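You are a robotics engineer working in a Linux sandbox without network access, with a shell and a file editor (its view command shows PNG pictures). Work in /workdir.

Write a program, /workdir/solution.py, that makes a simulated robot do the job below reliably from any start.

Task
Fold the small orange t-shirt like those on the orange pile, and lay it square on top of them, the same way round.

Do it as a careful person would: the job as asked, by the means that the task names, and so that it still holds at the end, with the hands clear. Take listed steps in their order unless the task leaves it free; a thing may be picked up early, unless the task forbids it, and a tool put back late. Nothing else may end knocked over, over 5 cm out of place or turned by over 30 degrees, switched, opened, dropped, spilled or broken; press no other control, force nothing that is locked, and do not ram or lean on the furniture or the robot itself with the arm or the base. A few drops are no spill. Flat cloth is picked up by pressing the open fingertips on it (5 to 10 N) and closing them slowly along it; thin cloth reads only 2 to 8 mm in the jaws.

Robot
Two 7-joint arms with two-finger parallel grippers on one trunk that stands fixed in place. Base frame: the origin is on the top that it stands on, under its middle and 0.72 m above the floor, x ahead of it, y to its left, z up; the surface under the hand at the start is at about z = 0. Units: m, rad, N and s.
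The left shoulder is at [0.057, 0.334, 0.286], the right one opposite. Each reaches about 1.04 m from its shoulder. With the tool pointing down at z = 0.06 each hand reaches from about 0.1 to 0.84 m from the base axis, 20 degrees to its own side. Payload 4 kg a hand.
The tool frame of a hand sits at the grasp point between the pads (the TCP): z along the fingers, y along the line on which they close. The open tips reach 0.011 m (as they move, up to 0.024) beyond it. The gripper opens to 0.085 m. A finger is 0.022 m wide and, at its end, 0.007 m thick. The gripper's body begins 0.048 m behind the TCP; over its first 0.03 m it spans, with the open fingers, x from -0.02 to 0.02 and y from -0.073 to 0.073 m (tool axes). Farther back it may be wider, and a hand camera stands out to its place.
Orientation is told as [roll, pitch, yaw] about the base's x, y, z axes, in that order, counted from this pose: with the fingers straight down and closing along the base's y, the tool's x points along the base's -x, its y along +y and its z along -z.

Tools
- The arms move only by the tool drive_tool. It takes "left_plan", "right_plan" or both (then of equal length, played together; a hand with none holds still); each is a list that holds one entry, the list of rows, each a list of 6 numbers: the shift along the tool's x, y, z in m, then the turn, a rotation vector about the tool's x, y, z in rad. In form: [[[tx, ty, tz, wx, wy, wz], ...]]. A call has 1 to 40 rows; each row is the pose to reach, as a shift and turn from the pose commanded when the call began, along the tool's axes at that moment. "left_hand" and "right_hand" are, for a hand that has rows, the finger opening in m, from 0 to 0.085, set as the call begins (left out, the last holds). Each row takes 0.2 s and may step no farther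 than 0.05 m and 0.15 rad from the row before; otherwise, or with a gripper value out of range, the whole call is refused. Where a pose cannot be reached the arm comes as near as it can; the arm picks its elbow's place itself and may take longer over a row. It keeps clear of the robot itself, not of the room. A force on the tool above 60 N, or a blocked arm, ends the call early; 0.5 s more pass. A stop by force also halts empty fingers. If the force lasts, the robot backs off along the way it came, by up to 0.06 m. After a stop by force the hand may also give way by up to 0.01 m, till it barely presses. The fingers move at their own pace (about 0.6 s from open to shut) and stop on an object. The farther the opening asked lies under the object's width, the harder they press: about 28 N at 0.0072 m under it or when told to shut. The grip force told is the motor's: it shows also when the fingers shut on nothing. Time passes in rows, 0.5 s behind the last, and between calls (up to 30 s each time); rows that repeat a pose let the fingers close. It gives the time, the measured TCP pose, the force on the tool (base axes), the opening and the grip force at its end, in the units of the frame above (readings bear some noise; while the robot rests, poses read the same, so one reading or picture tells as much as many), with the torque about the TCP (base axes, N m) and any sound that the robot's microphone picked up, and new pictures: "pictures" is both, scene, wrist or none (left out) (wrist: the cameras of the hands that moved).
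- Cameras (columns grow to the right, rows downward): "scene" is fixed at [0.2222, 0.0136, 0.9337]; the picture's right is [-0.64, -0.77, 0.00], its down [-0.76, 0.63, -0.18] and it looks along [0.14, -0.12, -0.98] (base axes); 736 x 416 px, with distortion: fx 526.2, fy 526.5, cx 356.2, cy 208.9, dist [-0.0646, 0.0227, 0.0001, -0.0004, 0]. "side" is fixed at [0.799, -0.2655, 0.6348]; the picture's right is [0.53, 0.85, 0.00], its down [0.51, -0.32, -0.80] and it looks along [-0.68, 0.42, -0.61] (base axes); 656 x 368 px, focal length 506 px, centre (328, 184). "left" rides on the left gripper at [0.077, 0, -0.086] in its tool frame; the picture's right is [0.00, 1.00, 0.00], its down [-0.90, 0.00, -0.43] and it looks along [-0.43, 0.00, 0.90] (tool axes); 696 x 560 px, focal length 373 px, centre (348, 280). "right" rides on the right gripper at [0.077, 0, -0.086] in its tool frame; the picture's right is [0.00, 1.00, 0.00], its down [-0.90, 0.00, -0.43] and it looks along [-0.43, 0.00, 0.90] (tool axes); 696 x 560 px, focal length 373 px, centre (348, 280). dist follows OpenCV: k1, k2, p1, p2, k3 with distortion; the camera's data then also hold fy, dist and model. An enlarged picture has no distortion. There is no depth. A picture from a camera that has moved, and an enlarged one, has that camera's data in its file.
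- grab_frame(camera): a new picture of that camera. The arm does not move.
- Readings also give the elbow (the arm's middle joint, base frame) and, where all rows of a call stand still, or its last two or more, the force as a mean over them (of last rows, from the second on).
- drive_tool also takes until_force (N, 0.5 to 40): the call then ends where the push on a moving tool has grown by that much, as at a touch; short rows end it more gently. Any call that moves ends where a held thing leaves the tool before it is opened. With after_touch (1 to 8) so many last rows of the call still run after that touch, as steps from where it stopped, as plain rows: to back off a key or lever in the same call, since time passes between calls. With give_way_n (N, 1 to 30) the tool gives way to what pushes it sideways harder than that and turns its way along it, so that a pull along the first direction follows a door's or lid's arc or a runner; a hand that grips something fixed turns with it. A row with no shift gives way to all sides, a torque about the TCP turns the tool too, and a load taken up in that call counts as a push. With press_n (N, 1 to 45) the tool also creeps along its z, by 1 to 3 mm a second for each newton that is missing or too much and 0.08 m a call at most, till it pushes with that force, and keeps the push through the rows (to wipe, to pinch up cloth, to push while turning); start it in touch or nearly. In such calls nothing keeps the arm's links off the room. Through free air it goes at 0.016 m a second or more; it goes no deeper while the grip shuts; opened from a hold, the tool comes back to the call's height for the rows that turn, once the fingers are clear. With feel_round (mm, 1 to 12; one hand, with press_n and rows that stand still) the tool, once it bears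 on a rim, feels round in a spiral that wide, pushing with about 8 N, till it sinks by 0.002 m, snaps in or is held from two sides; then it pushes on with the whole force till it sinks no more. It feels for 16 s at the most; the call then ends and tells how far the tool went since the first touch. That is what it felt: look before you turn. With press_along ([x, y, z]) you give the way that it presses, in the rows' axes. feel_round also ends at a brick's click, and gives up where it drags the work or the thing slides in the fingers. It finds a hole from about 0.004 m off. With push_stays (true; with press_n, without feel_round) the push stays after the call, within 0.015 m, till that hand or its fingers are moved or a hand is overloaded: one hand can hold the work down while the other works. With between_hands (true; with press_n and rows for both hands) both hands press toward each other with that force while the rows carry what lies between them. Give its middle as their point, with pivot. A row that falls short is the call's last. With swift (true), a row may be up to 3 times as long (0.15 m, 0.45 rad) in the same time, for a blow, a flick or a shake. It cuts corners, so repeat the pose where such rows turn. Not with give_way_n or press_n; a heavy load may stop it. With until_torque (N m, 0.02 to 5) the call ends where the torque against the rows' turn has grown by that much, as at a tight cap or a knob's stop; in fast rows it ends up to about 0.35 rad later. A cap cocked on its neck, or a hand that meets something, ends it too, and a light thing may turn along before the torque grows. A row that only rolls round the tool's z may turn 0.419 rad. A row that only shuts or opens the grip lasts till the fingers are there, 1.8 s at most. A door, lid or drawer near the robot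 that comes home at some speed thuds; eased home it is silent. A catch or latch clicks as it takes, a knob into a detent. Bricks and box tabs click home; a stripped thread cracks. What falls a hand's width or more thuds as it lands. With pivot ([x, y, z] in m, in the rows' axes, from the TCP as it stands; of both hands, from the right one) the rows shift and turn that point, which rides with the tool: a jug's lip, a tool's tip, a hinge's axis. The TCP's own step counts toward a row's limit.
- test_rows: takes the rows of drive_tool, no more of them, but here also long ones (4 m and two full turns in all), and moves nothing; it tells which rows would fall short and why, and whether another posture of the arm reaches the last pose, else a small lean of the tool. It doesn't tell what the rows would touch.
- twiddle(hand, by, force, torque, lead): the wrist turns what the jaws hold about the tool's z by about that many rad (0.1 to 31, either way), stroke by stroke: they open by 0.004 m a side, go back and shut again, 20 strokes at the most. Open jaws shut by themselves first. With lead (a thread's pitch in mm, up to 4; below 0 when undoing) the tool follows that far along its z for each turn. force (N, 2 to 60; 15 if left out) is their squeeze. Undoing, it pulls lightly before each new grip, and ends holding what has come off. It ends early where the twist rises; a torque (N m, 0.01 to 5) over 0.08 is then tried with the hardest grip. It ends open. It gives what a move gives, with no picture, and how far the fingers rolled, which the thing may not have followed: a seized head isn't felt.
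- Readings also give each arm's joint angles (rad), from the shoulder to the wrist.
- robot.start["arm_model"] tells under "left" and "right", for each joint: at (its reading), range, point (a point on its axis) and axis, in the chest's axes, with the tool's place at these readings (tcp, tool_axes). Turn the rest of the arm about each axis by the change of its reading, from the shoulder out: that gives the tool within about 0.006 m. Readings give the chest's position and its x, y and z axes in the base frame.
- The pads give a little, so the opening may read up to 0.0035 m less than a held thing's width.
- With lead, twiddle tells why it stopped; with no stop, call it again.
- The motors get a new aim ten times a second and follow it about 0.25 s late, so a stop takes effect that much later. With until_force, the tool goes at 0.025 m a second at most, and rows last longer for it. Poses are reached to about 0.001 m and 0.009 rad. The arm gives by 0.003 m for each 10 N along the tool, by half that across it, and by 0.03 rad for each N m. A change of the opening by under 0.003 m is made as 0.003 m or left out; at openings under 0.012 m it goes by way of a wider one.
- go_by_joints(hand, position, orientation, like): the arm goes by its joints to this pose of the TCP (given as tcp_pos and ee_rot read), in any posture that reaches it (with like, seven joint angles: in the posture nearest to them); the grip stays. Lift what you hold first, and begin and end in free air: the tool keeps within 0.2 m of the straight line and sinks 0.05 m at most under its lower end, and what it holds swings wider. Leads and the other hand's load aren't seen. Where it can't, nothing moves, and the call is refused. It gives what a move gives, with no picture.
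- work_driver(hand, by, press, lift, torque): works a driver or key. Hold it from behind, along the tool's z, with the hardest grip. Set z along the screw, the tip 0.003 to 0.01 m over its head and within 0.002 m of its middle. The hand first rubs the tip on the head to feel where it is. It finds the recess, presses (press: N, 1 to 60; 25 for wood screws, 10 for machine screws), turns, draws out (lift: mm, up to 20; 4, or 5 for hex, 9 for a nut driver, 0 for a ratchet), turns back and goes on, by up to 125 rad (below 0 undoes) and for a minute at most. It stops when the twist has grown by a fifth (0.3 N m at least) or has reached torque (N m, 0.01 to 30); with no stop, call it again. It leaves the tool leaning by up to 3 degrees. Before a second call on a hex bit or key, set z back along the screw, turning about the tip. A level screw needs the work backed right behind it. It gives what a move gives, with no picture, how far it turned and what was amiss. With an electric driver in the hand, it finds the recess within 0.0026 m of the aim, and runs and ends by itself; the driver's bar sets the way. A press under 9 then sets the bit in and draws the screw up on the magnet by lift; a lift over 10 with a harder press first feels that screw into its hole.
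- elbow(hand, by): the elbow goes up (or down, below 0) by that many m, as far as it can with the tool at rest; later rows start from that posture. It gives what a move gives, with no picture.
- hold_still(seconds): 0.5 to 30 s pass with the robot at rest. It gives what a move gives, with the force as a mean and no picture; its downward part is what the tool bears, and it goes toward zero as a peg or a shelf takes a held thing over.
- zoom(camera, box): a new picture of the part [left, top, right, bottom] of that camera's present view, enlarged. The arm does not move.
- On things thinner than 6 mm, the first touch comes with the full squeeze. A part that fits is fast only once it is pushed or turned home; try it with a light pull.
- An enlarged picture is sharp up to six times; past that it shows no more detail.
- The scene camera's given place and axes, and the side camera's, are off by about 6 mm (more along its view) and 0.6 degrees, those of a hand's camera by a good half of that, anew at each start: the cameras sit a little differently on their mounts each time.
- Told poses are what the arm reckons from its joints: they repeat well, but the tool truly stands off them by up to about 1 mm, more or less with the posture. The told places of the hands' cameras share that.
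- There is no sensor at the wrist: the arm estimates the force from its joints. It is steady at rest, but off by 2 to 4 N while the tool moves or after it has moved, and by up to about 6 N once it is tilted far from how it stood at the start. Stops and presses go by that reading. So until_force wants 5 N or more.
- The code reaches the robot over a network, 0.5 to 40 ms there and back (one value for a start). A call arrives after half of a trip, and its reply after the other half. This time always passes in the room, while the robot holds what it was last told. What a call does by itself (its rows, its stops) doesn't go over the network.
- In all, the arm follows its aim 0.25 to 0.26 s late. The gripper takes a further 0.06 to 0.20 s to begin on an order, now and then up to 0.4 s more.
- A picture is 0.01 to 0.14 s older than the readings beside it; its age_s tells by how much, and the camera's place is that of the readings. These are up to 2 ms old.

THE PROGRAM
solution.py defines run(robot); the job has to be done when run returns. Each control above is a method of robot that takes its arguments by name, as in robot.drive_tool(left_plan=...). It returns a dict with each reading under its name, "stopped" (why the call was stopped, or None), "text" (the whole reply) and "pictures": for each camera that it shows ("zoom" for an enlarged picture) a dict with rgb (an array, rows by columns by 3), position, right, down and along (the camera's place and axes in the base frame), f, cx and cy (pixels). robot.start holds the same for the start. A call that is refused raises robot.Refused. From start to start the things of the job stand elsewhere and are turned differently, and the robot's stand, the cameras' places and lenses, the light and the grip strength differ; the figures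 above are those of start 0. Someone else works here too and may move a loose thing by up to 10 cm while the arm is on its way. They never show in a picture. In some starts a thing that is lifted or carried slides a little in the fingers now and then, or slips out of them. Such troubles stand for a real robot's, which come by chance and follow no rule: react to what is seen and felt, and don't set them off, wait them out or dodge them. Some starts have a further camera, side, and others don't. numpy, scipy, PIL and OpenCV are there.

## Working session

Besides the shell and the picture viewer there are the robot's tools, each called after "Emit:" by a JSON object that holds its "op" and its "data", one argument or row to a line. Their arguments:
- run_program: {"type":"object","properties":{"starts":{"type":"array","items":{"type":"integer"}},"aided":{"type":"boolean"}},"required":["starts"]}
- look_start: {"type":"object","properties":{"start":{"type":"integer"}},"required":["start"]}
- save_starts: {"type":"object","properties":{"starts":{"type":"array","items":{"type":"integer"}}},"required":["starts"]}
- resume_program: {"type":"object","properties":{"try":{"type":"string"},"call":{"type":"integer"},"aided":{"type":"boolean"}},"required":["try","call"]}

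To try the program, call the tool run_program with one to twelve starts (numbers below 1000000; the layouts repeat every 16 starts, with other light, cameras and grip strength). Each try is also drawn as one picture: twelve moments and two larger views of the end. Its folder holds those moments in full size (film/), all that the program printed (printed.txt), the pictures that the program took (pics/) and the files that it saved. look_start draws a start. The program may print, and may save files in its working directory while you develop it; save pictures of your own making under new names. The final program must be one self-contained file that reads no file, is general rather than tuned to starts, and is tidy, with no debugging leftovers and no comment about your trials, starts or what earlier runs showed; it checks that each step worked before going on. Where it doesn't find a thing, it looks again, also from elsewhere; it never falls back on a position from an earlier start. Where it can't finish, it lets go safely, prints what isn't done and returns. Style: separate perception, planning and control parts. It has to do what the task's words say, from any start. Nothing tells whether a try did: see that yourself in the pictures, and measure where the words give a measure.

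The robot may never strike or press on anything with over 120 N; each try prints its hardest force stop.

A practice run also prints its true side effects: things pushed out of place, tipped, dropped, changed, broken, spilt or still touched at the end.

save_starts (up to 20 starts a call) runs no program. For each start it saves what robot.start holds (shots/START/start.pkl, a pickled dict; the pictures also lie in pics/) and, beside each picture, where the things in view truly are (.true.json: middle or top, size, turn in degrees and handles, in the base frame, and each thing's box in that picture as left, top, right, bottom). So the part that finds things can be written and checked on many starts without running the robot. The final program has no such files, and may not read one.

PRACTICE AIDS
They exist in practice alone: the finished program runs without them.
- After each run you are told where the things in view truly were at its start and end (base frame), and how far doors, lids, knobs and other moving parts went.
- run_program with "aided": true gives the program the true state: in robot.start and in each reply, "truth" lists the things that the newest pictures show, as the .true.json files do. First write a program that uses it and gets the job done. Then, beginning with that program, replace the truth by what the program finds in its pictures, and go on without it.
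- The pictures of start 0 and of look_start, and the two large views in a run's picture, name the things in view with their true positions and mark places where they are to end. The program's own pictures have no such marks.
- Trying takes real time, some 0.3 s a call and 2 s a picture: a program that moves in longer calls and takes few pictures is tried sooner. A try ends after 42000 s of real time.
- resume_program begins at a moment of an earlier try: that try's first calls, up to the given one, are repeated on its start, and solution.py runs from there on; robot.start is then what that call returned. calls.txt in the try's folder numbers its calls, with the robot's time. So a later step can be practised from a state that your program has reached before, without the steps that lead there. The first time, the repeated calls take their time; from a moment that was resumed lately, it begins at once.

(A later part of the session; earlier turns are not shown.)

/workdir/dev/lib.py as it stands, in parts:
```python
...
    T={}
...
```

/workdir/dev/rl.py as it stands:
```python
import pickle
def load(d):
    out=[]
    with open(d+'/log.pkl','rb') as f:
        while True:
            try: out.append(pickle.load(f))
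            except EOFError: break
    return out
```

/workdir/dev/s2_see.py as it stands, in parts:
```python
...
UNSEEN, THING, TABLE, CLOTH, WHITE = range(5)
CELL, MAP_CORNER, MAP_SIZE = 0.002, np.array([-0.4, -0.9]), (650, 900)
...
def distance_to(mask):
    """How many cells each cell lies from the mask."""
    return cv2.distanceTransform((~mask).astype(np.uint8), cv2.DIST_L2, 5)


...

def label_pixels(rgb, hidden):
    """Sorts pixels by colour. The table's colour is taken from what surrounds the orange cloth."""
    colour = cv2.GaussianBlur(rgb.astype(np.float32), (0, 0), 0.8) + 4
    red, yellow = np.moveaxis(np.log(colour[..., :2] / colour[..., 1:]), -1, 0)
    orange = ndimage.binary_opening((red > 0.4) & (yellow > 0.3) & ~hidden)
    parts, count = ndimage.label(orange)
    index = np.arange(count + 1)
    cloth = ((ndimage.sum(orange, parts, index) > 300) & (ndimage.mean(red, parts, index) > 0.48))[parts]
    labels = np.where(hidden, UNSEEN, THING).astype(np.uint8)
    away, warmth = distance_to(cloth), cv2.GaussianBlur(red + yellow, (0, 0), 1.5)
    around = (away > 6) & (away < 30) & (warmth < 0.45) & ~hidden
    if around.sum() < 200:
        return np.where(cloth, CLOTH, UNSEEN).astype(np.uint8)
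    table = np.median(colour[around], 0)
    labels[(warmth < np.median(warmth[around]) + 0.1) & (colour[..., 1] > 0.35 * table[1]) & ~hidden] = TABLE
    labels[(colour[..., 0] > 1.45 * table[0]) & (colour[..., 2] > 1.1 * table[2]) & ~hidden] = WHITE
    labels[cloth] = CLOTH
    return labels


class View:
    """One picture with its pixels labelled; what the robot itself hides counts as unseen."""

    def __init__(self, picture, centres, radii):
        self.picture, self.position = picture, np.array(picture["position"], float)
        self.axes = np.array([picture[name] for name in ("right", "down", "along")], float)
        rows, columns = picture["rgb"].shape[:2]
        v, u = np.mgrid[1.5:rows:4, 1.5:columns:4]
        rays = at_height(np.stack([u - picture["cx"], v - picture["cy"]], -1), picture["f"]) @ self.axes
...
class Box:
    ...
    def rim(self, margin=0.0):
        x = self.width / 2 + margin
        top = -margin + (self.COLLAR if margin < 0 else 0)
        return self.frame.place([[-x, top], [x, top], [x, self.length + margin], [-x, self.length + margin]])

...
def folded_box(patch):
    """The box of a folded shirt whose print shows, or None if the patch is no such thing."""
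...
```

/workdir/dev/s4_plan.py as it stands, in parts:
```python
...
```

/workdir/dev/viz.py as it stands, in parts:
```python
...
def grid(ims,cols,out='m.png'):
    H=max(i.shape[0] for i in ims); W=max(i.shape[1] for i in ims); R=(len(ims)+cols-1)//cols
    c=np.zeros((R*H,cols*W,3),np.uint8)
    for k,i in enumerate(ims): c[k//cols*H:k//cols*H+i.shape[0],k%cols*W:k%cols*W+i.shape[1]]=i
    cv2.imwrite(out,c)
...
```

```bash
        return cls(spots, norm(spots[-1] - spots[0]), cover, tip=tip)


def known_holds(patch, lays):
    """Holds at points that the readings of the outline agree on and that lie open: (score, holds), best first."""
    lays = lays[:8]
    belief = np.exp(-(np.array([lay.cost for lay in lays]) - lays[0].cost) / 2.5)
    found = []
    for lay, (a, b, worth, final) in itertools.product(lays[:4], PAIRS):
        points = np.array([a, b])
        spots, fits = (np.array(part) for part in zip(*[lay.match(point) for point in points]))
        bare = np.prod([1.0 if lay.layers(spot) < 2 else 0.45 for spot in spots])
        agree = [min(norm(other.place(points * m) - spots).max() for m in (1, MIRROR)) < 0.04 for other in lays]
        score = worth * bare * fits.prod() * np.average(agree, weights=belief)
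        if norm(spots[0] - spots[1]) > 0.155 and score > 0.03:
            if lay.turned_over(PRINT_AT) == (patch.print_at is None):
                points = points * MIRROR
            found.append((score, [Hold.by_pattern(spots, points, 0.0, final),
                                  Hold.by_pattern(spots, points * MIRROR, 6.0 * final, False)]))
    return sorted(found, key=lambda choice: -choice[0])


def blind_holds(shape, last_ends):
    """Holds at corners of a shirt whose lie is not understood: by two far corners, else by one. Best first."""
    tips = [(point - 0.014 * outward, outward, sharp) for point, outward, sharp in shape.tips()]
    fresh = lambda *spots: any(all(norm(spot - end) > 0.05 for end in last_ends) for spot in spots)
    found = []
    for spot, outward, sharp in tips:
        score = sharp + norm(spot - shape.middle) - 0.3 * (not fresh(spot))
        found.append((score, [Hold.unknown([spot], 0.2, 0.48, outward)]))
    for (a, _, sharp_a), (b, _, sharp_b) in itertools.combinations(tips, 2):
        span = norm(a - b)
        if span > 0.3 and min(sharp_a, sharp_b) > 0.6 and fresh(a, b):
            drop = np.interp(span, (0.3, 0.42), (0.44, 0.32))
            found.append((sharp_a + sharp_b + span, [Hold.unknown(order, span, drop) for order in ([a, b], [b, a])]))
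    return sorted(found, key=lambda choice: -choice[0])


def lies_flat(lay):
    """Whether the body of the shirt lies flat, whatever its sleeves do."""
    marks = [point * side for point in (HEM, np.array([HALF_WIDTH, 0.28]), SHOULDERS[2]) for side in (1, MIRROR)]
    return min(lay.match(mark, 0.04, 0.01)[1] for mark in marks) > 0.5


def carry_routes(hands, spots, ends, tail, drop, middle, lines=None, bed=0.0, drag=DRAG):
    """Routes that lift cloth by these spots till it hangs free, and lay it down with the hands ending at `ends`
    and the cloth behind them in the direction `tail`. `lines` are a single hand's yaw before and after."""
    order = np.array([1 if hand == "left" else -1 for hand in hands]) * (len(hands) - 1)
    if lines is None:
        lines = [wrap(angle_of(order @ pair) - np.pi / 2) + np.pi / 2 for pair in (spots, ends)]
    spans = norm(spots[0] - spots[-1]), norm(ends[0] - ends[-1])
    start, end = spots.mean(0), ends.mean(0)
    lifted, hung = start + 0.7 * (middle - start), end + tail * (drop + drag)
    stations = [(start, 0.0, 0.0), (start + 0.25 * (middle - start), 0.35 * drop, 0.0), (lifted, drop, 0.0)]
    count = max(2, int(np.ceil(abs(lines[1] - lines[0]) / 0.5)))
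    stations += [(lifted + share * (hung - lifted), drop + bed + 0.055, share)
                 for share in np.arange(1, count + 1) / count]
    stations += stations[-1:] * 2
    stations += [(end + tail * (way * drop + pull * drag), bed + LET_GO + height * drop, 1.0)
                 for way, height, pull in DESCENT]
    routes = {hand: [] for hand in hands}
    for centre, z, share in stations:
        line, span = np.interp(share, (0, 1), lines), np.interp(share, (0, 1), spans)
        for hand, side in zip(hands, order):
            routes[hand].append(Way(centre + side * span / 2 * heading(line), z, line))
    return routes


def lay_candidates(hold, shape, table, planner, pile):
    """Places on the table for the shirt, with the routes that lay it there: (cost, routes)."""
    origins = MAP[::10, ::10].reshape(-1, 2)
    origins = origins[table.room(origins) > 0.015].astype(float)
    tail = hold.cover[hold.cover[:, 1] > 0.8 * hold.drop] + [0, DRAG]
    cover, weights = np.vstack([hold.cover, tail]), np.r_[np.full(len(hold.cover), 0.12), np.full(len(tail), 0.03)]
    if hold.pattern is not None:
        weights[np.flatnonzero(np.abs(BODY[:, 0]) > HALF_WIDTH + 0.02)] = 0.05
    found = []
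    for angle in np.arange(24) * np.pi / 12:
        turn = Frame((0, 0), angle)
        placed = lambda points: origins + turn.place(points)[:, None]
        cost = hold.cost + weights @ np.clip(1 - table.room(placed(cover)) / 0.03, 0, 2.5) ** 2
        ends, hung = placed(hold.ends), placed(hold.ends + [0, hold.drop + DRAG])
        cost += ((excess(0.035, table.room(ends)) / 0.012) ** 2).sum(0) + 0.5 * excess(0.12, table.room(ends)).sum(0)
        if hold.pattern is not None:
            cost += folding_strain(planner, lambda points: placed(hold.pattern.local(points)), pile)
        for hands in itertools.permutations(HANDS, len(hold.spots)):
            if len(hands) == 1:
                total = cost + sum(planner.strain(hands[0], points[0]) for points in (hold.spots, ends, hung))
                lines = [(angle_of(hold.tip), angle_of(hold.tip) + wrap(angle + spin - angle_of(hold.tip)))
                         for spin in (np.pi / 2, np.pi)]
            else:
                left, right = hands.index("left"), hands.index("right")
                total = cost + sum(weight * planner.pair_strain(points[left], points[right])
                                   for weight, points in ((1, hold.spots), (1, ends), (0.5, hung)))
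                lines = [None]
            i = np.argmin(total)
            found += [(total[i] + (0.1 * abs(line[1] - line[0]) if line else 0),
                       carry_routes(hands, hold.spots, ends[:, i], turn.axes[1], hold.drop, shape.middle, line))
                      for line in lines]
    return found


# =========================================================================== planning: folding

PACKET_HOLD = np.array([[0.075, 0.026], [-0.075, 0.026]])
GATHER = 0.018       # how much farther than the fingertips an edge comes to lie once they open


def folding_strain(planner, place, pile):
    """A rough cost of the folds and of the move to the pile, for a shirt whose pattern `place` puts on the table."""
    pairs = [place(np.array([SLEEVE, HEM]) * side) for side in (1, MIRROR)] + [place(PACKET_HOLD + [0, 0.39])]
    cost = sum(np.minimum(planner.pair_strain(a, b), planner.pair_strain(b, a)) for a, b in pairs)
    return cost + np.minimum(*[planner.pair_strain(*place(hold)) + planner.pair_strain(*pile.box.frame.place(hold[::-1]))
                               for hold in (PACKET_HOLD, PACKET_HOLD[::-1])])


def fold_candidates(planner, spots, landings, bed):
    """Routes that take edges up at these spots and over to where they are to land: (cost, routes)."""
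    routes = []
    for spot, landing in zip(spots, landings):
        half, yaw = (spot - landing) / 2, angle_of(spot - landing) + np.pi / 2
        routes.append([Way(spot, 0.0, yaw)] + [
            Way(landing + half * (1 + np.cos(t)), (bed + LET_GO) * min(1, t) + 0.78 * norm(half) * np.sin(t), yaw,
                step=0.035) for t in np.arange(1, 9) * np.pi / 8])
    return [(0.3 * sum(planner.strain(hand, spot) for hand, spot in zip(hands, spots)), dict(zip(hands, routes)))
            for hands in itertools.permutations(HANDS, len(spots))]


def side_candidates(planner, lay, side, crease):
    """Folds one side in, by its hem corner and by whatever of its sleeve lies farthest out."""
    frame, outward = lay.frame, side * lay.frame.axes[0]
    edge = frame.local(lay.shape.outline) * [side, 1]
    edge = edge[edge[:, 1] < 0.22]
    farthest = edge[np.argmax(edge[:, 0] - 0.15 * np.abs(edge[:, 1] - 0.08))]
    spots = np.array([frame.place((farthest - [0.011, 0]) * [side, 1]),
                      lay.match(np.array([side * (HALF_WIDTH - 0.008), LENGTH - 0.016]))[0]])
    beyond_crease = (spots - frame.origin) @ outward - crease
    return fold_candidates(planner, spots, spots - np.outer(2 * beyond_crease - GATHER, outward), 0.003)


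def hem_candidates(planner, box):
    """Brings the hem of the strip up to its shoulders."""
    across = PACKET_HOLD * [1, 0]
    return fold_candidates(planner, box.frame.place(across + [0, box.length - 0.008]),
                           box.frame.place(across + [0, 0.026 + GATHER]), 0.008)


def tuck_candidates(planner, box):
    """Folds in what sticks out of a side of the strip."""
    outward = np.sign(box.frame.local(box.stray)[0]) * box.frame.axes[0]
    spot = box.stray - 0.008 * outward
    return fold_candidates(planner, [spot], [spot - (2 * box.sticks_out + 0.005) * outward], 0.006)


def transfer_candidates(box, pile):
    """Takes the packet by its shoulders and lays it face up on the pile."""
    spots = box.frame.place(PACKET_HOLD)
    ends = pile.box.frame.place(PACKET_HOLD * MIRROR + [0, 0.012 + (pile.box.length - box.length) / 2])
    drop, fold_end = box.length - 0.035, box.frame.place([0, box.length])
    return [(0.0, carry_routes(hands, spots, ends, pile.box.frame.axes[1], drop, fold_end, bed=pile.top + 0.004, drag=0.015))
            for hands in itertools.permutations(HANDS)]
E
cat > s5_act.py <<'E'


# =========================================================================== control

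class Hands:
    """Moves the arms, takes the pictures and feels whether cloth is held."""

    def __init__(self, robot, planner):
        self.robot, self.planner, self.reading = robot, planner, robot.start
        self.at = {hand: self.measured(hand) for hand in HANDS}

    def measured(self, hand):
        axes = Rotation.from_euler("xyz", self.reading[hand + "_ee_rot"]).as_matrix() @ TOOL_DOWN
        return Way.of_tool(np.array(self.reading[hand + "_tcp_pos"]), axes)

    @property
    def joints(self):
        return {hand: np.array(self.reading[hand + "_joint angles"]) for hand in HANDS}

    def holds(self, hands):
        return all(0.001 < self.reading[hand + "_width"] < 0.025 for hand in hands)

    def view(self, camera):
        balls = self.planner.balls(self.joints, {hand: self.reading[hand + "_width"] for hand in HANDS})
        return View(self.reading["pictures"][camera], *balls)

    def play(self, rows, opening=None, pictures=None):
        """Plays rows for one or both hands, and tells how many of them were reached."""
        count = len(next(iter(rows.values())))
        for first in range(0, count, 40):
            call = {"pictures": pictures} if pictures else {}
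            for hand, ways in rows.items():
                tcp, axes = tool_poses([self.at[hand]] + ways[first:first + 40])
                turns = Rotation.from_matrix(axes[0].T @ axes[1:]).as_rotvec()
                call[hand + "_plan"] = [np.hstack([(tcp[1:] - tcp[0]) @ axes[0], turns]).tolist()]
                if opening is not None:
                    call[hand + "_hand"] = opening
            self.reading = self.robot.drive_tool(**call)
            now = {hand: self.measured(hand) for hand in rows}
            misses = np.max([[norm(way.tip - now[hand].tip) + 0.15 * abs(wrap(way.yaw - now[hand].yaw))
                              + 0.15 * norm(way.lean - now[hand].lean) for way in ways[first:first + 40]]
                             for hand, ways in rows.items()], 0)
            arrived = not self.reading["stopped"] and misses[-1] < 0.022
            reached = first + (len(misses) - 1 if arrived else int(np.argmin(misses)))
            for hand, ways in rows.items():
                goal = ways[reached]
                self.at[hand] = goal if arrived else now[hand].but(yaw=goal.yaw + wrap(now[hand].yaw - goal.yaw))
            if not arrived:
                return reached
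        return count

    def drive(self, routes, opening=None, pictures=None):
        rows = in_rows({hand: [self.at[hand]] + list(route) for hand, route in routes.items()})
        return self.play(rows, opening, pictures) == len(next(iter(rows.values())))

    def jump(self, hand, way, posture):
        """Goes by the joints; where that is refused, by way of the pose at the side."""
        if np.abs(posture - self.joints[hand]).max() < 0.02:
            return
        for stops in ([(way, posture)], [self.planner.parked(hand, self.joints), (way, posture)]):
            try:
                for stop, like in stops:
                    (tcp,), (axes,) = tool_poses([stop])
                    self.reading = self.robot.go_by_joints(
                        hand=hand, position=tcp.tolist(), like=like.tolist(),
                        orientation=Rotation.from_matrix(axes @ TOOL_DOWN).as_euler("xyz").tolist())
                    self.at[hand] = self.measured(hand)
                    if self.reading["stopped"] or norm(self.at[hand].tip - stop.tip) > 0.01:
                        raise Setback(f"the {hand} arm was stopped on its way")
                    self.at[hand] = stop
                return
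            except self.robot.Refused:
                continue
        raise Setback(f"the {hand} arm found no way")

    def travel(self, goals):
        """Brings both arms to their goals (pose, posture), in an order in which they keep clear of each other."""
        joints = self.joints
        for first, second in (HANDS, HANDS[::-1]):
            if (self.planner.passes(first, joints[first], goals[first][1], joints[second])
                    and self.planner.passes(second, joints[second], goals[second][1], goals[first][1])):
                break
        else:
            first, second = sorted(HANDS, key=lambda hand: -goals[hand][0].tip[0])
            self.jump(second, *self.planner.parked(second, joints))
        self.jump(first, *goals[first])
        self.jump(second, *goals[second])

    def look(self, wanted, height, not_from=()):
        """Looks at points of the table with the camera of one hand; gives that hand and its view."""
        hand, goals = self.planner.viewpoint(wanted, height, self.joints, not_from)
        self.travel(goals)
        self.drive({hand: [self.at[hand]]}, OPEN, "wrist")
        return hand, self.view(hand)

    def look_beside(self, hand):
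        """A second view from a little to the side, with the camera turned as before."""
        here, arm = self.at[hand], self.planner.arms[hand]
        ways = [here.but(xy=here.tip[:2] + side * 0.13 * left_of(heading(here.yaw))) for side in (-1, 1)]
        cost = lambda way: arm.follow(self.joints[hand][None], in_rows({hand: [here, way]})[hand])[1][0]
        self.drive({hand: [min(ways, key=lambda way: cost(way) + self.planner.strain(hand, way.tip[:2]))]})
        self.drive({hand: [self.at[hand]]}, pictures="wrist")
        return self.view(hand)

    def hover(self, plan):
        """Brings the hands over the spots that they are to pinch; gives their views."""
        self.travel({hand: (plan.routes[hand][0].but(z=HOVER), plan.postures[hand]) if hand in plan.routes
                     else self.planner.parked(hand, self.joints) for hand in HANDS})
        for hand, route in plan.routes.items():
            self.at[hand] = self.at[hand].but(yaw=route[0].yaw + wrap(self.at[hand].yaw - route[0].yaw))
        self.drive({hand: [self.at[hand]] for hand in plan.routes}, BITE, "wrist")
        return {hand: self.view(hand) for hand in plan.routes}

    def pinch(self, spots):
        """Presses the open fingertips on the cloth and closes them along it."""
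        depth = {hand: way.tip[2] + 0.001 for hand, way in spots.items()}
        pressed = lambda hand: spots[hand].but(z=depth[hand] - fingertip_drop(BITE), step=0.012)
        if not self.drive({hand: [way.but(z=way.tip[2] + 0.05), way.but(z=way.tip[2] + 0.02), pressed(hand)]
                           for hand, way in spots.items()}):
            raise Setback("the fingers did not get down to the cloth")
        for _ in range(4):
            light = [hand for hand in spots if self.reading[hand + "_wrist_force"][2] < 3.0]
            if light:
                depth.update({hand: depth[hand] - 0.002 for hand in light})
                self.drive({hand: [pressed(hand)] for hand in light})
        self.drive({hand: [way.but(z=depth[hand])] * 2 for hand, way in spots.items()}, 0.0)
        if not self.holds(spots):
            raise Setback("the pinch caught no cloth")

    def carry(self, routes):
        """Follows the routes with the cloth. After a slip or a stop high up, it is brought back down the same way."""
        rows = in_rows({hand: [self.at[hand]] + route[1:] for hand, route in routes.items()})
        count = len(next(iter(rows.values())))
        done = self.play(rows)
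        if done == count and self.holds(routes):
            return
        trouble = "the arms did not get through" if self.holds(routes) else "the cloth slipped from the fingers"
        if done > 1 and max(self.at[hand].tip[2] - route[-1].tip[2] for hand, route in routes.items()) > 0.06:
            self.drive({hand: ways[min(done, count - 1):0:-1] for hand, ways in rows.items()})
        raise Setback(trouble)

    def let_go(self, hands):
        """Opens the fingers a little and lifts them clear."""
        for _ in range(3):
            if self.drive({hand: [self.at[hand]] * 2 + [self.at[hand].but(z=max(self.at[hand].tip[2], HOVER + 0.02))]
                           for hand in hands}, BITE):
                return

    def carry_out(self, plan):
        try:
            self.pinch({hand: route[0] for hand, route in plan.routes.items()})
            self.carry(plan.routes)
        finally:
            self.let_go(plan.routes)


class Job:
    """Looks, picks the next step from what is seen, and has the hands take it."""
    STEPS = 24
    SEARCH = [(0.35, 0.0), (0.35, 0.4), (0.35, -0.4), (0.6, 0.2), (0.6, -0.2), (0.12, 0.18), (0.12, -0.18),
              (0.1, 0.6), (0.1, -0.6)]

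    def __init__(self, robot):
        self.planner = Planner(robot.start)
        self.hands, self.table = Hands(robot, self.planner), TableTop()
        self.pile = None
        self.frame = None            # the shirt's frame, from the first fold on
        self.expected = None         # points that the shirt is expected to cover
        self.last_ends = []          # where the hands last let go
        self.well_placed = False     # whether it was last laid down at a place chosen for folding
        self.doubted = False         # whether the last step was given up on a closer look
        self.leads = []
        for camera in sorted(robot.start["pictures"], key=lambda name: (name in HANDS, name == "scene")):
            labels = from_above([self.hands.view(camera)], 0.02)
            self.table.update(labels)
            self.leads += [patch for patch in patches_on(labels) if norm(patch.shape.middle) < 0.85]

    # ----------------------------------------------------------------------- looking

    def spots_to_search(self, liking):
        spots = []
        for spot in [patch.shape.middle for patch in sorted(self.leads, key=liking)] + list(np.array(self.SEARCH)):
            if all(norm(spot - other) > 0.1 for other in spots):
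                spots.append(spot)
        return spots

    def measure_pile(self, spot):
        hand, view = self.hands.look(spot + disc(0.17, 0.04), 0.3)
        return Pile([view, self.hands.look_beside(hand)], spot)

    def find_pile(self):
        spots = self.spots_to_search(lambda patch: (patch.print_at is None, -patch.shape.area))
        spots = ([self.pile.box.middle] if self.pile else []) + spots
        for _ in range(len(spots) + 3):
            if not spots:
                break
            try:
                pile = self.measure_pile(spots.pop(0))
            except Setback:
                continue
            if pile.seen.whole and pile.box:
                self.pile = pile
                return
            spots.insert(0 if not pile.seen.whole else len(spots), pile.seen.shape.middle)
        raise Setback("the pile was not found")

    def survey(self, wanted):
        """The shirt as seen from above, with more looks while a part of it is out of sight; or None."""
        views, patch = [], None
        while len(views) < 3 and (not views or (patch and not patch.whole)):
            views.append(self.hands.look(wanted, 0.46, [view.position for view in views])[1])
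            labels = from_above(views, pile=self.pile)
            patch = next((patch for patch in patches_on(labels) if patch.shape.area > 0.012), None)
            if patch and not patch.whole:
                wanted = (patch.cut[::4, None] + disc(0.06, 0.04)).reshape(-1, 2)
        self.table.update(labels, patch)
        return patch

    def find_shirt(self):
        spots = [spot for spot in self.spots_to_search(lambda patch: -patch.shape.area)
                 if self.pile.box.beyond(spot) > 0.02]
        for wanted in [self.expected] * (self.expected is not None) + [spot + disc(0.26, 0.05) for spot in spots]:
            patch = self.survey(wanted)
            if patch:
                self.expected = patch.shape.middle + disc(0.26, 0.05)
                return patch
        raise Setback("the shirt was not found")

    def still_there(self, plan, patch, views):
        """Whether the hovering hands see the cloth where the survey saw it."""
        steps = np.arange(-0.06, 0.06, 0.003)
        for hand, view in views.items():
            points = plan.routes[hand][0].tip[:2] + np.stack(np.meshgrid(steps, steps), -1)
            labels, inside = view.labels_at(points, 0.004), patch.shape.distance(points)
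            missing, extra = (labels == TABLE) & (inside < -0.012), (labels == CLOTH) & (inside > 0.016)
            if np.mean(missing | (extra & (self.pile.box.beyond(points) > 0.03))) > 0.06:
                return False
        return True

    # ----------------------------------------------------------------------- deciding

    def best(self, candidates):
        return self.planner.best(candidates, self.hands.joints)

    def next_fold(self, patch):
        """The step that follows the folds made so far, or None if the shirt does not lie as they should leave it."""
        crease, box = self.pile.box.width / 2 - 0.003, Box(patch.shape, self.frame.angle)
        if box.filled > 0.85 and abs(box.width - 2 * crease) < 0.024 and patch.print_at is None:
            self.frame = box.frame
            if abs(box.length - LENGTH) < 0.03:
                if box.sticks_out > 0.014 and abs(box.frame.local(box.stray)[0]) > box.width / 2 + 0.014:
                    return "tuck in", self.best(tuck_candidates(self.planner, box))
                return "fold the hem up", self.best(hem_candidates(self.planner, box))
            if abs(box.length - self.pile.box.length) < 0.025 and box.sticks_out < 0.02:
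                self.find_pile()
                return "lay it on the pile", self.best(transfer_candidates(box, self.pile))
        for side in (1, -1):
            lay = lay_near(patch.shape, self.frame, [side], crease)
            along = lay.frame.place([[side * crease, y] for y in (0.06, 0.2, 0.3, 0.4)])
            if (np.median(np.abs(patch.shape.distance(along))) < 0.014 and lay.match(HEM * [-side, 1])[1] > 0.45
                    and abs(wrap(lay.frame.angle - self.frame.angle)) < 0.3):
                self.frame = lay.frame
                return "fold the second side", self.best(side_candidates(self.planner, lay, -side, crease))
        return None, None

    def first_fold(self, patch, lays):
        """The fold of one side if the shirt lies flat on its face where it can be folded, else None."""
        lay = next(lay for lay in lays if lay.creases == 0)
        if patch.print_at is not None or not lies_flat(lay):
            return None
        if not self.well_placed and folding_strain(self.planner, lay.frame.place, self.pile) > 4:
            return None
        crease = self.pile.box.width / 2 - 0.003
        plans = [self.best(side_candidates(self.planner, lay, side, crease)) for side in (1, -1)]
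        if not all(plans):
            return None
        self.frame = lay.frame
        return max(plans, key=lambda plan: plan.cost)

    def next_lay(self, patch, lays):
        """The best way to lift the shirt and lay it out again."""
        known, blind = known_holds(patch, lays), blind_holds(patch.shape, self.last_ends)
        sure = [choice for choice in known if choice[0] > 0.12]
        for _, holds in sure[:3] + blind[:5]:
            plan = self.best([candidate for hold in holds for candidate in
                              lay_candidates(hold, patch.shape, self.table, self.planner, self.pile)])
            if plan:
                self.well_placed = holds[0].pattern is not None
                return plan
        raise Setback("no hold on the shirt is within reach")

    def next_step(self, patch):
        name, plan = self.next_fold(patch) if self.frame else (None, None)
        if plan:
            return name, plan
        self.frame, lays = None, read_lays(patch.shape)
        plan = self.first_fold(patch, lays)
        return ("fold the first side", plan) if plan else ("lay it out", self.next_lay(patch, lays))

    # ----------------------------------------------------------------------- doing

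    def lies_on_pile(self):
        before, after = self.pile, self.measure_pile(self.pile.box.middle)
        shift, overhang = norm(after.print_at - before.print_at), before.box.beyond(after.seen.shape.outline).max()
        print(f"pile: {1000 * (after.top - before.top):.0f} mm higher, print {1000 * shift:.0f} mm from the one "
              f"below, overhang {1000 * overhang:.0f} mm")
        return True

    def step(self):
        """Takes one step; tells whether the job is done."""
        if self.pile is None:
            self.find_pile()
        patch = self.find_shirt()
        name, plan = self.next_step(patch)
        print(name)
        views = self.hands.hover(plan)
        self.doubted = not self.doubted and not self.still_there(plan, patch, views)
        if self.doubted:
            raise Setback("the shirt has been moved")
        self.hands.carry_out(plan)
        self.last_ends = [route[-1].tip[:2] for route in plan.routes.values()]
        if name == "lay it out":
            hung = np.mean([route[-len(DESCENT)].tip[:2] for route in plan.routes.values()], 0)
            self.expected = plan.end + 0.42 * (hung - plan.end) + disc(0.3, 0.05)
        return name == "lay it on the pile" and self.lies_on_pile()

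    def run(self):
        for _ in range(self.STEPS):
            try:
                if self.step():
                    return True
            except (Setback, self.hands.robot.Refused) as trouble:
                print("setback:", trouble)
        return False


def run(robot):
    job = Job(robot)
    if not job.run():
        print("not done: the shirt does not lie folded on the pile")
E
cat > mk.sh <<'E'
#!/bin/bash
# mk.sh [extra dev files]: builds solution.py
cd /workdir/dev && cat s1_geo.py s2_see.py s3_arm.py s4_plan.py s5_act.py "$@" > ../solution.py
E
chmod +x mk.sh; cat > lib.py <<'E'
import sys; sys.path.insert(0,'/workdir/dev')
from viz import *
from rl import load
import time, json
for _f in ('s1_geo','s2_see','s3_arm','s4_plan','s5_act'):
    exec(compile(open(f'/workdir/dev/{_f}.py').read(),_f,'exec'))
def start(n): return pickle.load(open(f'/workdir/shots/{n}/start.pkl','rb'))
def truth(n):
    T={}
    for f in glob.glob(f'/workdir/shots/{n}/pics/*.true.json'):
        for t in json.load(open(f))['things']: T[(t['name'],tuple(t['centre']))]=t
    return list(T.values())
PAL=np.array([[0,0,0],[128,128,128],[200,170,60],[0,120,255],[255,255,255]],np.uint8)
def labim(view): return (0.5*PAL[view.labels]+0.5*view.picture['rgb'][...,::-1]).astype('u1')
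E
cat > t1.py <<'E'
from lib import *
ims=[]
for n in (0,5,15,1005):
    s=start(n)
    class R: start=s
    h=Hands(R,Planner(s))
    for c in ('scene','left','right'):
        v=h.view(c); ims.append(cv2.resize(labim(v),(480,340)))
grid(ims,3,'/workdir/m.png')
E
python3 t1.py
```

```text
(no output)
```

View /workdir/m.png

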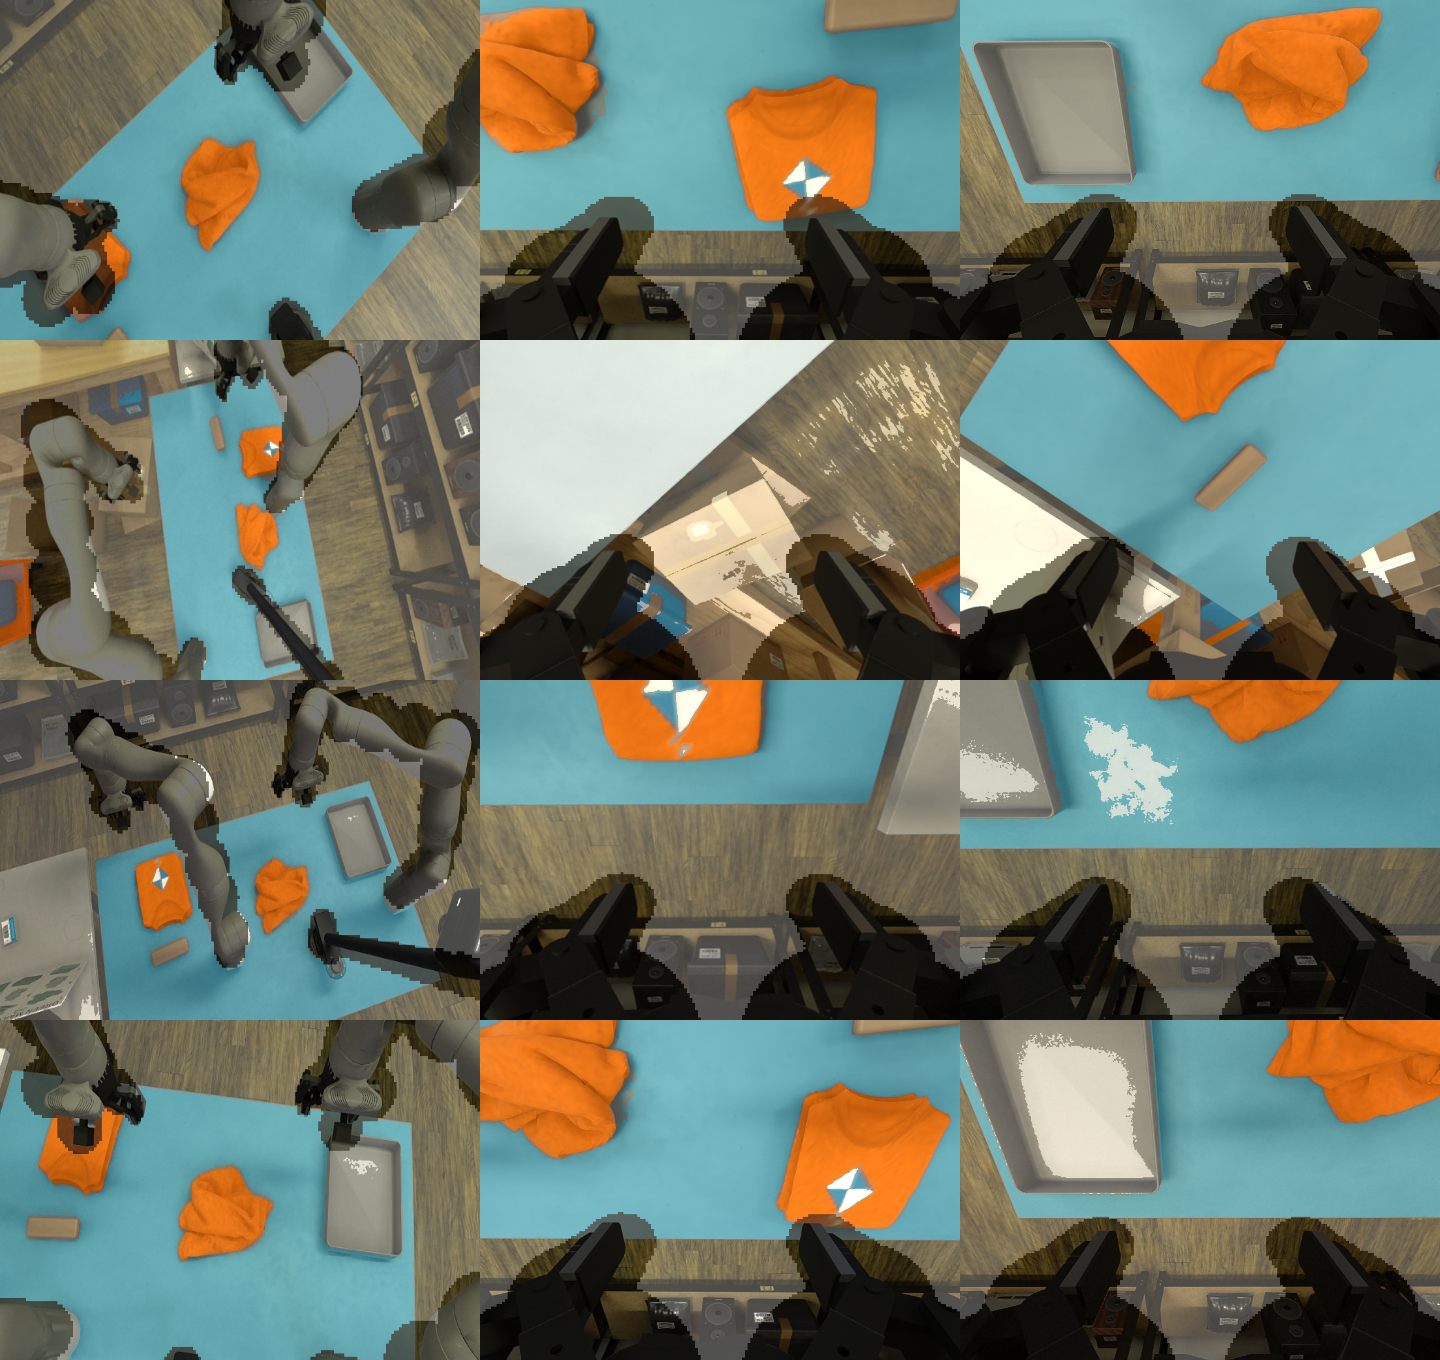

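```bash
cd /workdir/dev && cat > t2.py <<'E'
from lib import *
import os
S=[];O=[]
for n in sorted(map(int,os.listdir('/workdir/shots'))):
    s=start(n); T=[t for t in truth(n) if 't-shirt' in t['name']]
    for c,p in s['pictures'].items():
        colour=cv2.GaussianBlur(p['rgb'].astype('f4'),(0,0),0.8)+4
        red,yel=np.moveaxis(np.log(colour[...,:2]/colour[...,1:]),-1,0)
        parts,k=ndimage.label(ndimage.binary_opening((red>.4)&(yel>.3)))
        B=[t['box'] for t in json.load(open(f'/workdir/shots/{n}/pics/000_{c}.true.json'))['things'] if 't-shirt' in t['name']]
        for i in np.flatnonzero(np.bincount(parts.ravel())>300)[1:]:
            m=parts==i; v,u=np.argwhere(m).mean(0); d=distance_to(m); ring=(d>6)&(d<30); w=(red+yel)[ring]
            sh=any(b[0]<=u<=b[2] and b[1]<=v<=b[3] for b in B)
            cool=ring&(red+yel<0.25)
            (S if sh else O).append((red[m].mean(),yel[m].mean(),np.mean(w<0.25),np.median((red+yel)[cool]) if cool.any() else 9,np.median(colour[m][:,0])/np.median(colour[cool][:,0]) if cool.any() else 9,m.sum()))
S=np.array(S);O=np.array(O);np.set_printoptions(precision=2,suppress=True,linewidth=150)
print(len(S));print(np.percentile(S,[0,2,10,50,90,98,100],axis=0)); print(len(O)); o=O[(O[:,0]>.48)]; print(o[np.argsort(-o[:,2])][:14])
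E
python3 t2.py
```

```text
Traceback (most recent call last):
  File "/workdir/dev/t2.py", line 10, in <module>
    B=[t['box'] for t in json.load(open(f'/workdir/shots/{n}/pics/000_{c}.true.json'))['things'] if 't-shirt' in t['name']]
       ~^^^^^^^
KeyError: 'box'
```

```bash
cd /workdir/dev && sed -i "s/if 't-shirt' in t\['name'\]\]$/if 't-shirt' in t['name'] and 'box' in t]/" t2.py && python3 t2.py
```

```text
186
[[    0.47     0.57     0.07    -0.24     0.93   323.  ]
 [    0.49     0.63     0.59    -0.21     1.17   576.6 ]
 [    0.55     0.67     0.88    -0.16     1.23  3457.  ]
 [    0.61     0.75     1.      -0.07     1.41 10694.5 ]
 [    0.65     0.86     1.      -0.01     1.62 37650.5 ]
 [    0.68     0.9      1.       0.01     1.71 47850.  ]
 [    0.69     0.92     1.       0.15     1.9  52593.  ]]
125
[[   0.87    0.43    0.67    0.17    0.64  874.  ]
 [   0.49    1.03    0.63   -0.26    2.09  717.  ]
 [   0.55    0.8     0.58    0.09    0.22 1391.  ]
 [   0.49    0.59    0.51    0.19    0.18  726.  ]
 [   0.74    0.73    0.5     0.08    1.26  334.  ]
 [   0.78    0.6     0.49    0.17    0.47  725.  ]
 [   0.78    0.57    0.48   -0.02    1.2  1437.  ]
 [   0.79    0.62    0.48   -0.02    1.85  375.  ]
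 [   0.8     0.43    0.47    0.15    1.43  526.  ]
 [   0.75    0.61    0.43    0.01    1.54  734.  ]
 [   0.51    1.01    0.42    0.22    0.45 1448.  ]
 [   0.5     1.      0.41   -0.57    1.45 7859.  ]
 [   0.75    0.59    0.4     0.02    1.49  662.  ]
 [   0.81    0.54    0.4     0.      1.38  351.  ]]
```

```bash
cd /workdir/dev && python3 - <<'E'
s=open('s2_see.py').read()
a=s.index('def label_pixels'); b=s.index('class View:')
s=s[:a]+'''def label_pixels(rgb, hidden):
    """Sorts pixels by colour. The cloth is orange amid the table's cooler colour, which is learnt from there."""
    colour = cv2.GaussianBlur(rgb.astype(np.float32), (0, 0), 0.8) + 4
    red, yellow = np.moveaxis(np.log(colour[..., :2] / colour[..., 1:]), -1, 0)
    warmth = cv2.GaussianBlur(red + yellow, (0, 0), 1.5)
    parts = ndimage.label(ndimage.binary_opening((red > 0.4) & (yellow > 0.3) & ~hidden))[0]
    core, around = np.zeros_like(hidden), np.zeros_like(hidden)
    for index in np.flatnonzero(np.bincount(parts.ravel())[1:] > 300) + 1:
        part = parts == index
        ring = (np.abs(distance_to(part) - 18) < 12) & (parts == 0) & ~hidden
        if 0.45 < red[part].mean() < 0.77 and (warmth[ring] < 0.25).sum() > 0.55 * ring.sum() + 100:
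            core, around = core | part, around | (ring & (warmth < 0.25))
    if not core.any():
        return np.full(hidden.shape, UNSEEN, np.uint8)
    table, away = np.median(colour[around], 0), distance_to(core)
    white = max(0.85 * np.median(colour[core][:, 0]), 1.35 * table[0])
    labels = np.full(hidden.shape, THING, np.uint8)
    labels[(warmth < np.median(warmth[around]) + 0.11) & (colour[..., 1] > 0.35 * table[1])] = TABLE
    labels[(colour[..., 0] > white) & (yellow < 0.4) & (away < 20)] = WHITE
    labels[(red > np.median(red[core]) - 0.25) & (yellow > 0.3) & (away < 4)] = CLOTH
    labels[hidden] = UNSEEN
    return labels


'''+s[b:]
open('s2_see.py','w').write(s)
E
cat > t1.py <<'E'
from lib import *
import os
ims=[]
for n in (0,1,2,3,5,6,8,9,11,15,21,31,47,1005,20015,777777):
    s=start(n)
    class R: start=s
    t=time.time(); j=Job(R); 
    im=np.repeat((j.table.field>0)[...,None]*np.uint8(160),3,2)
    for p in j.leads:
        cv2.polylines(im,[((p.shape.outline-MAP_CORNER)/CELL)[:,::-1].astype('i4')],True,(0,120,255),2)
        if p.print_at is not None: cv2.circle(im,tuple(((p.print_at-MAP_CORNER)/CELL)[::-1].astype(int).tolist()),6,(255,0,0),-1)
        if p.whole and p.print_at is None:
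            for sc,h in blind_holds(p.shape,[])[:1]:
                for q in h[0].spots: cv2.circle(im,tuple(((q-MAP_CORNER)/CELL)[::-1].astype(int).tolist()),6,(0,255,0),-1)
        b=folded_box(p) if p.whole else None
        if b: cv2.polylines(im,[((b.rim()-MAP_CORNER)/CELL)[:,::-1].astype('i4')],False,(0,0,255),2)
    im=cv2.resize(np.ascontiguousarray(im[::-1,::-1][100:,60:-60]),None,fx=.5,fy=.5,interpolation=cv2.INTER_AREA); cv2.putText(im,str(n),(4,16),0,.6,(255,255,255),1); ims.append(im)
print(time.time()-t)
grid(ims,4,'/workdir/m.png')
E
python3 t1.py
```

```text
0.486156702041626
```

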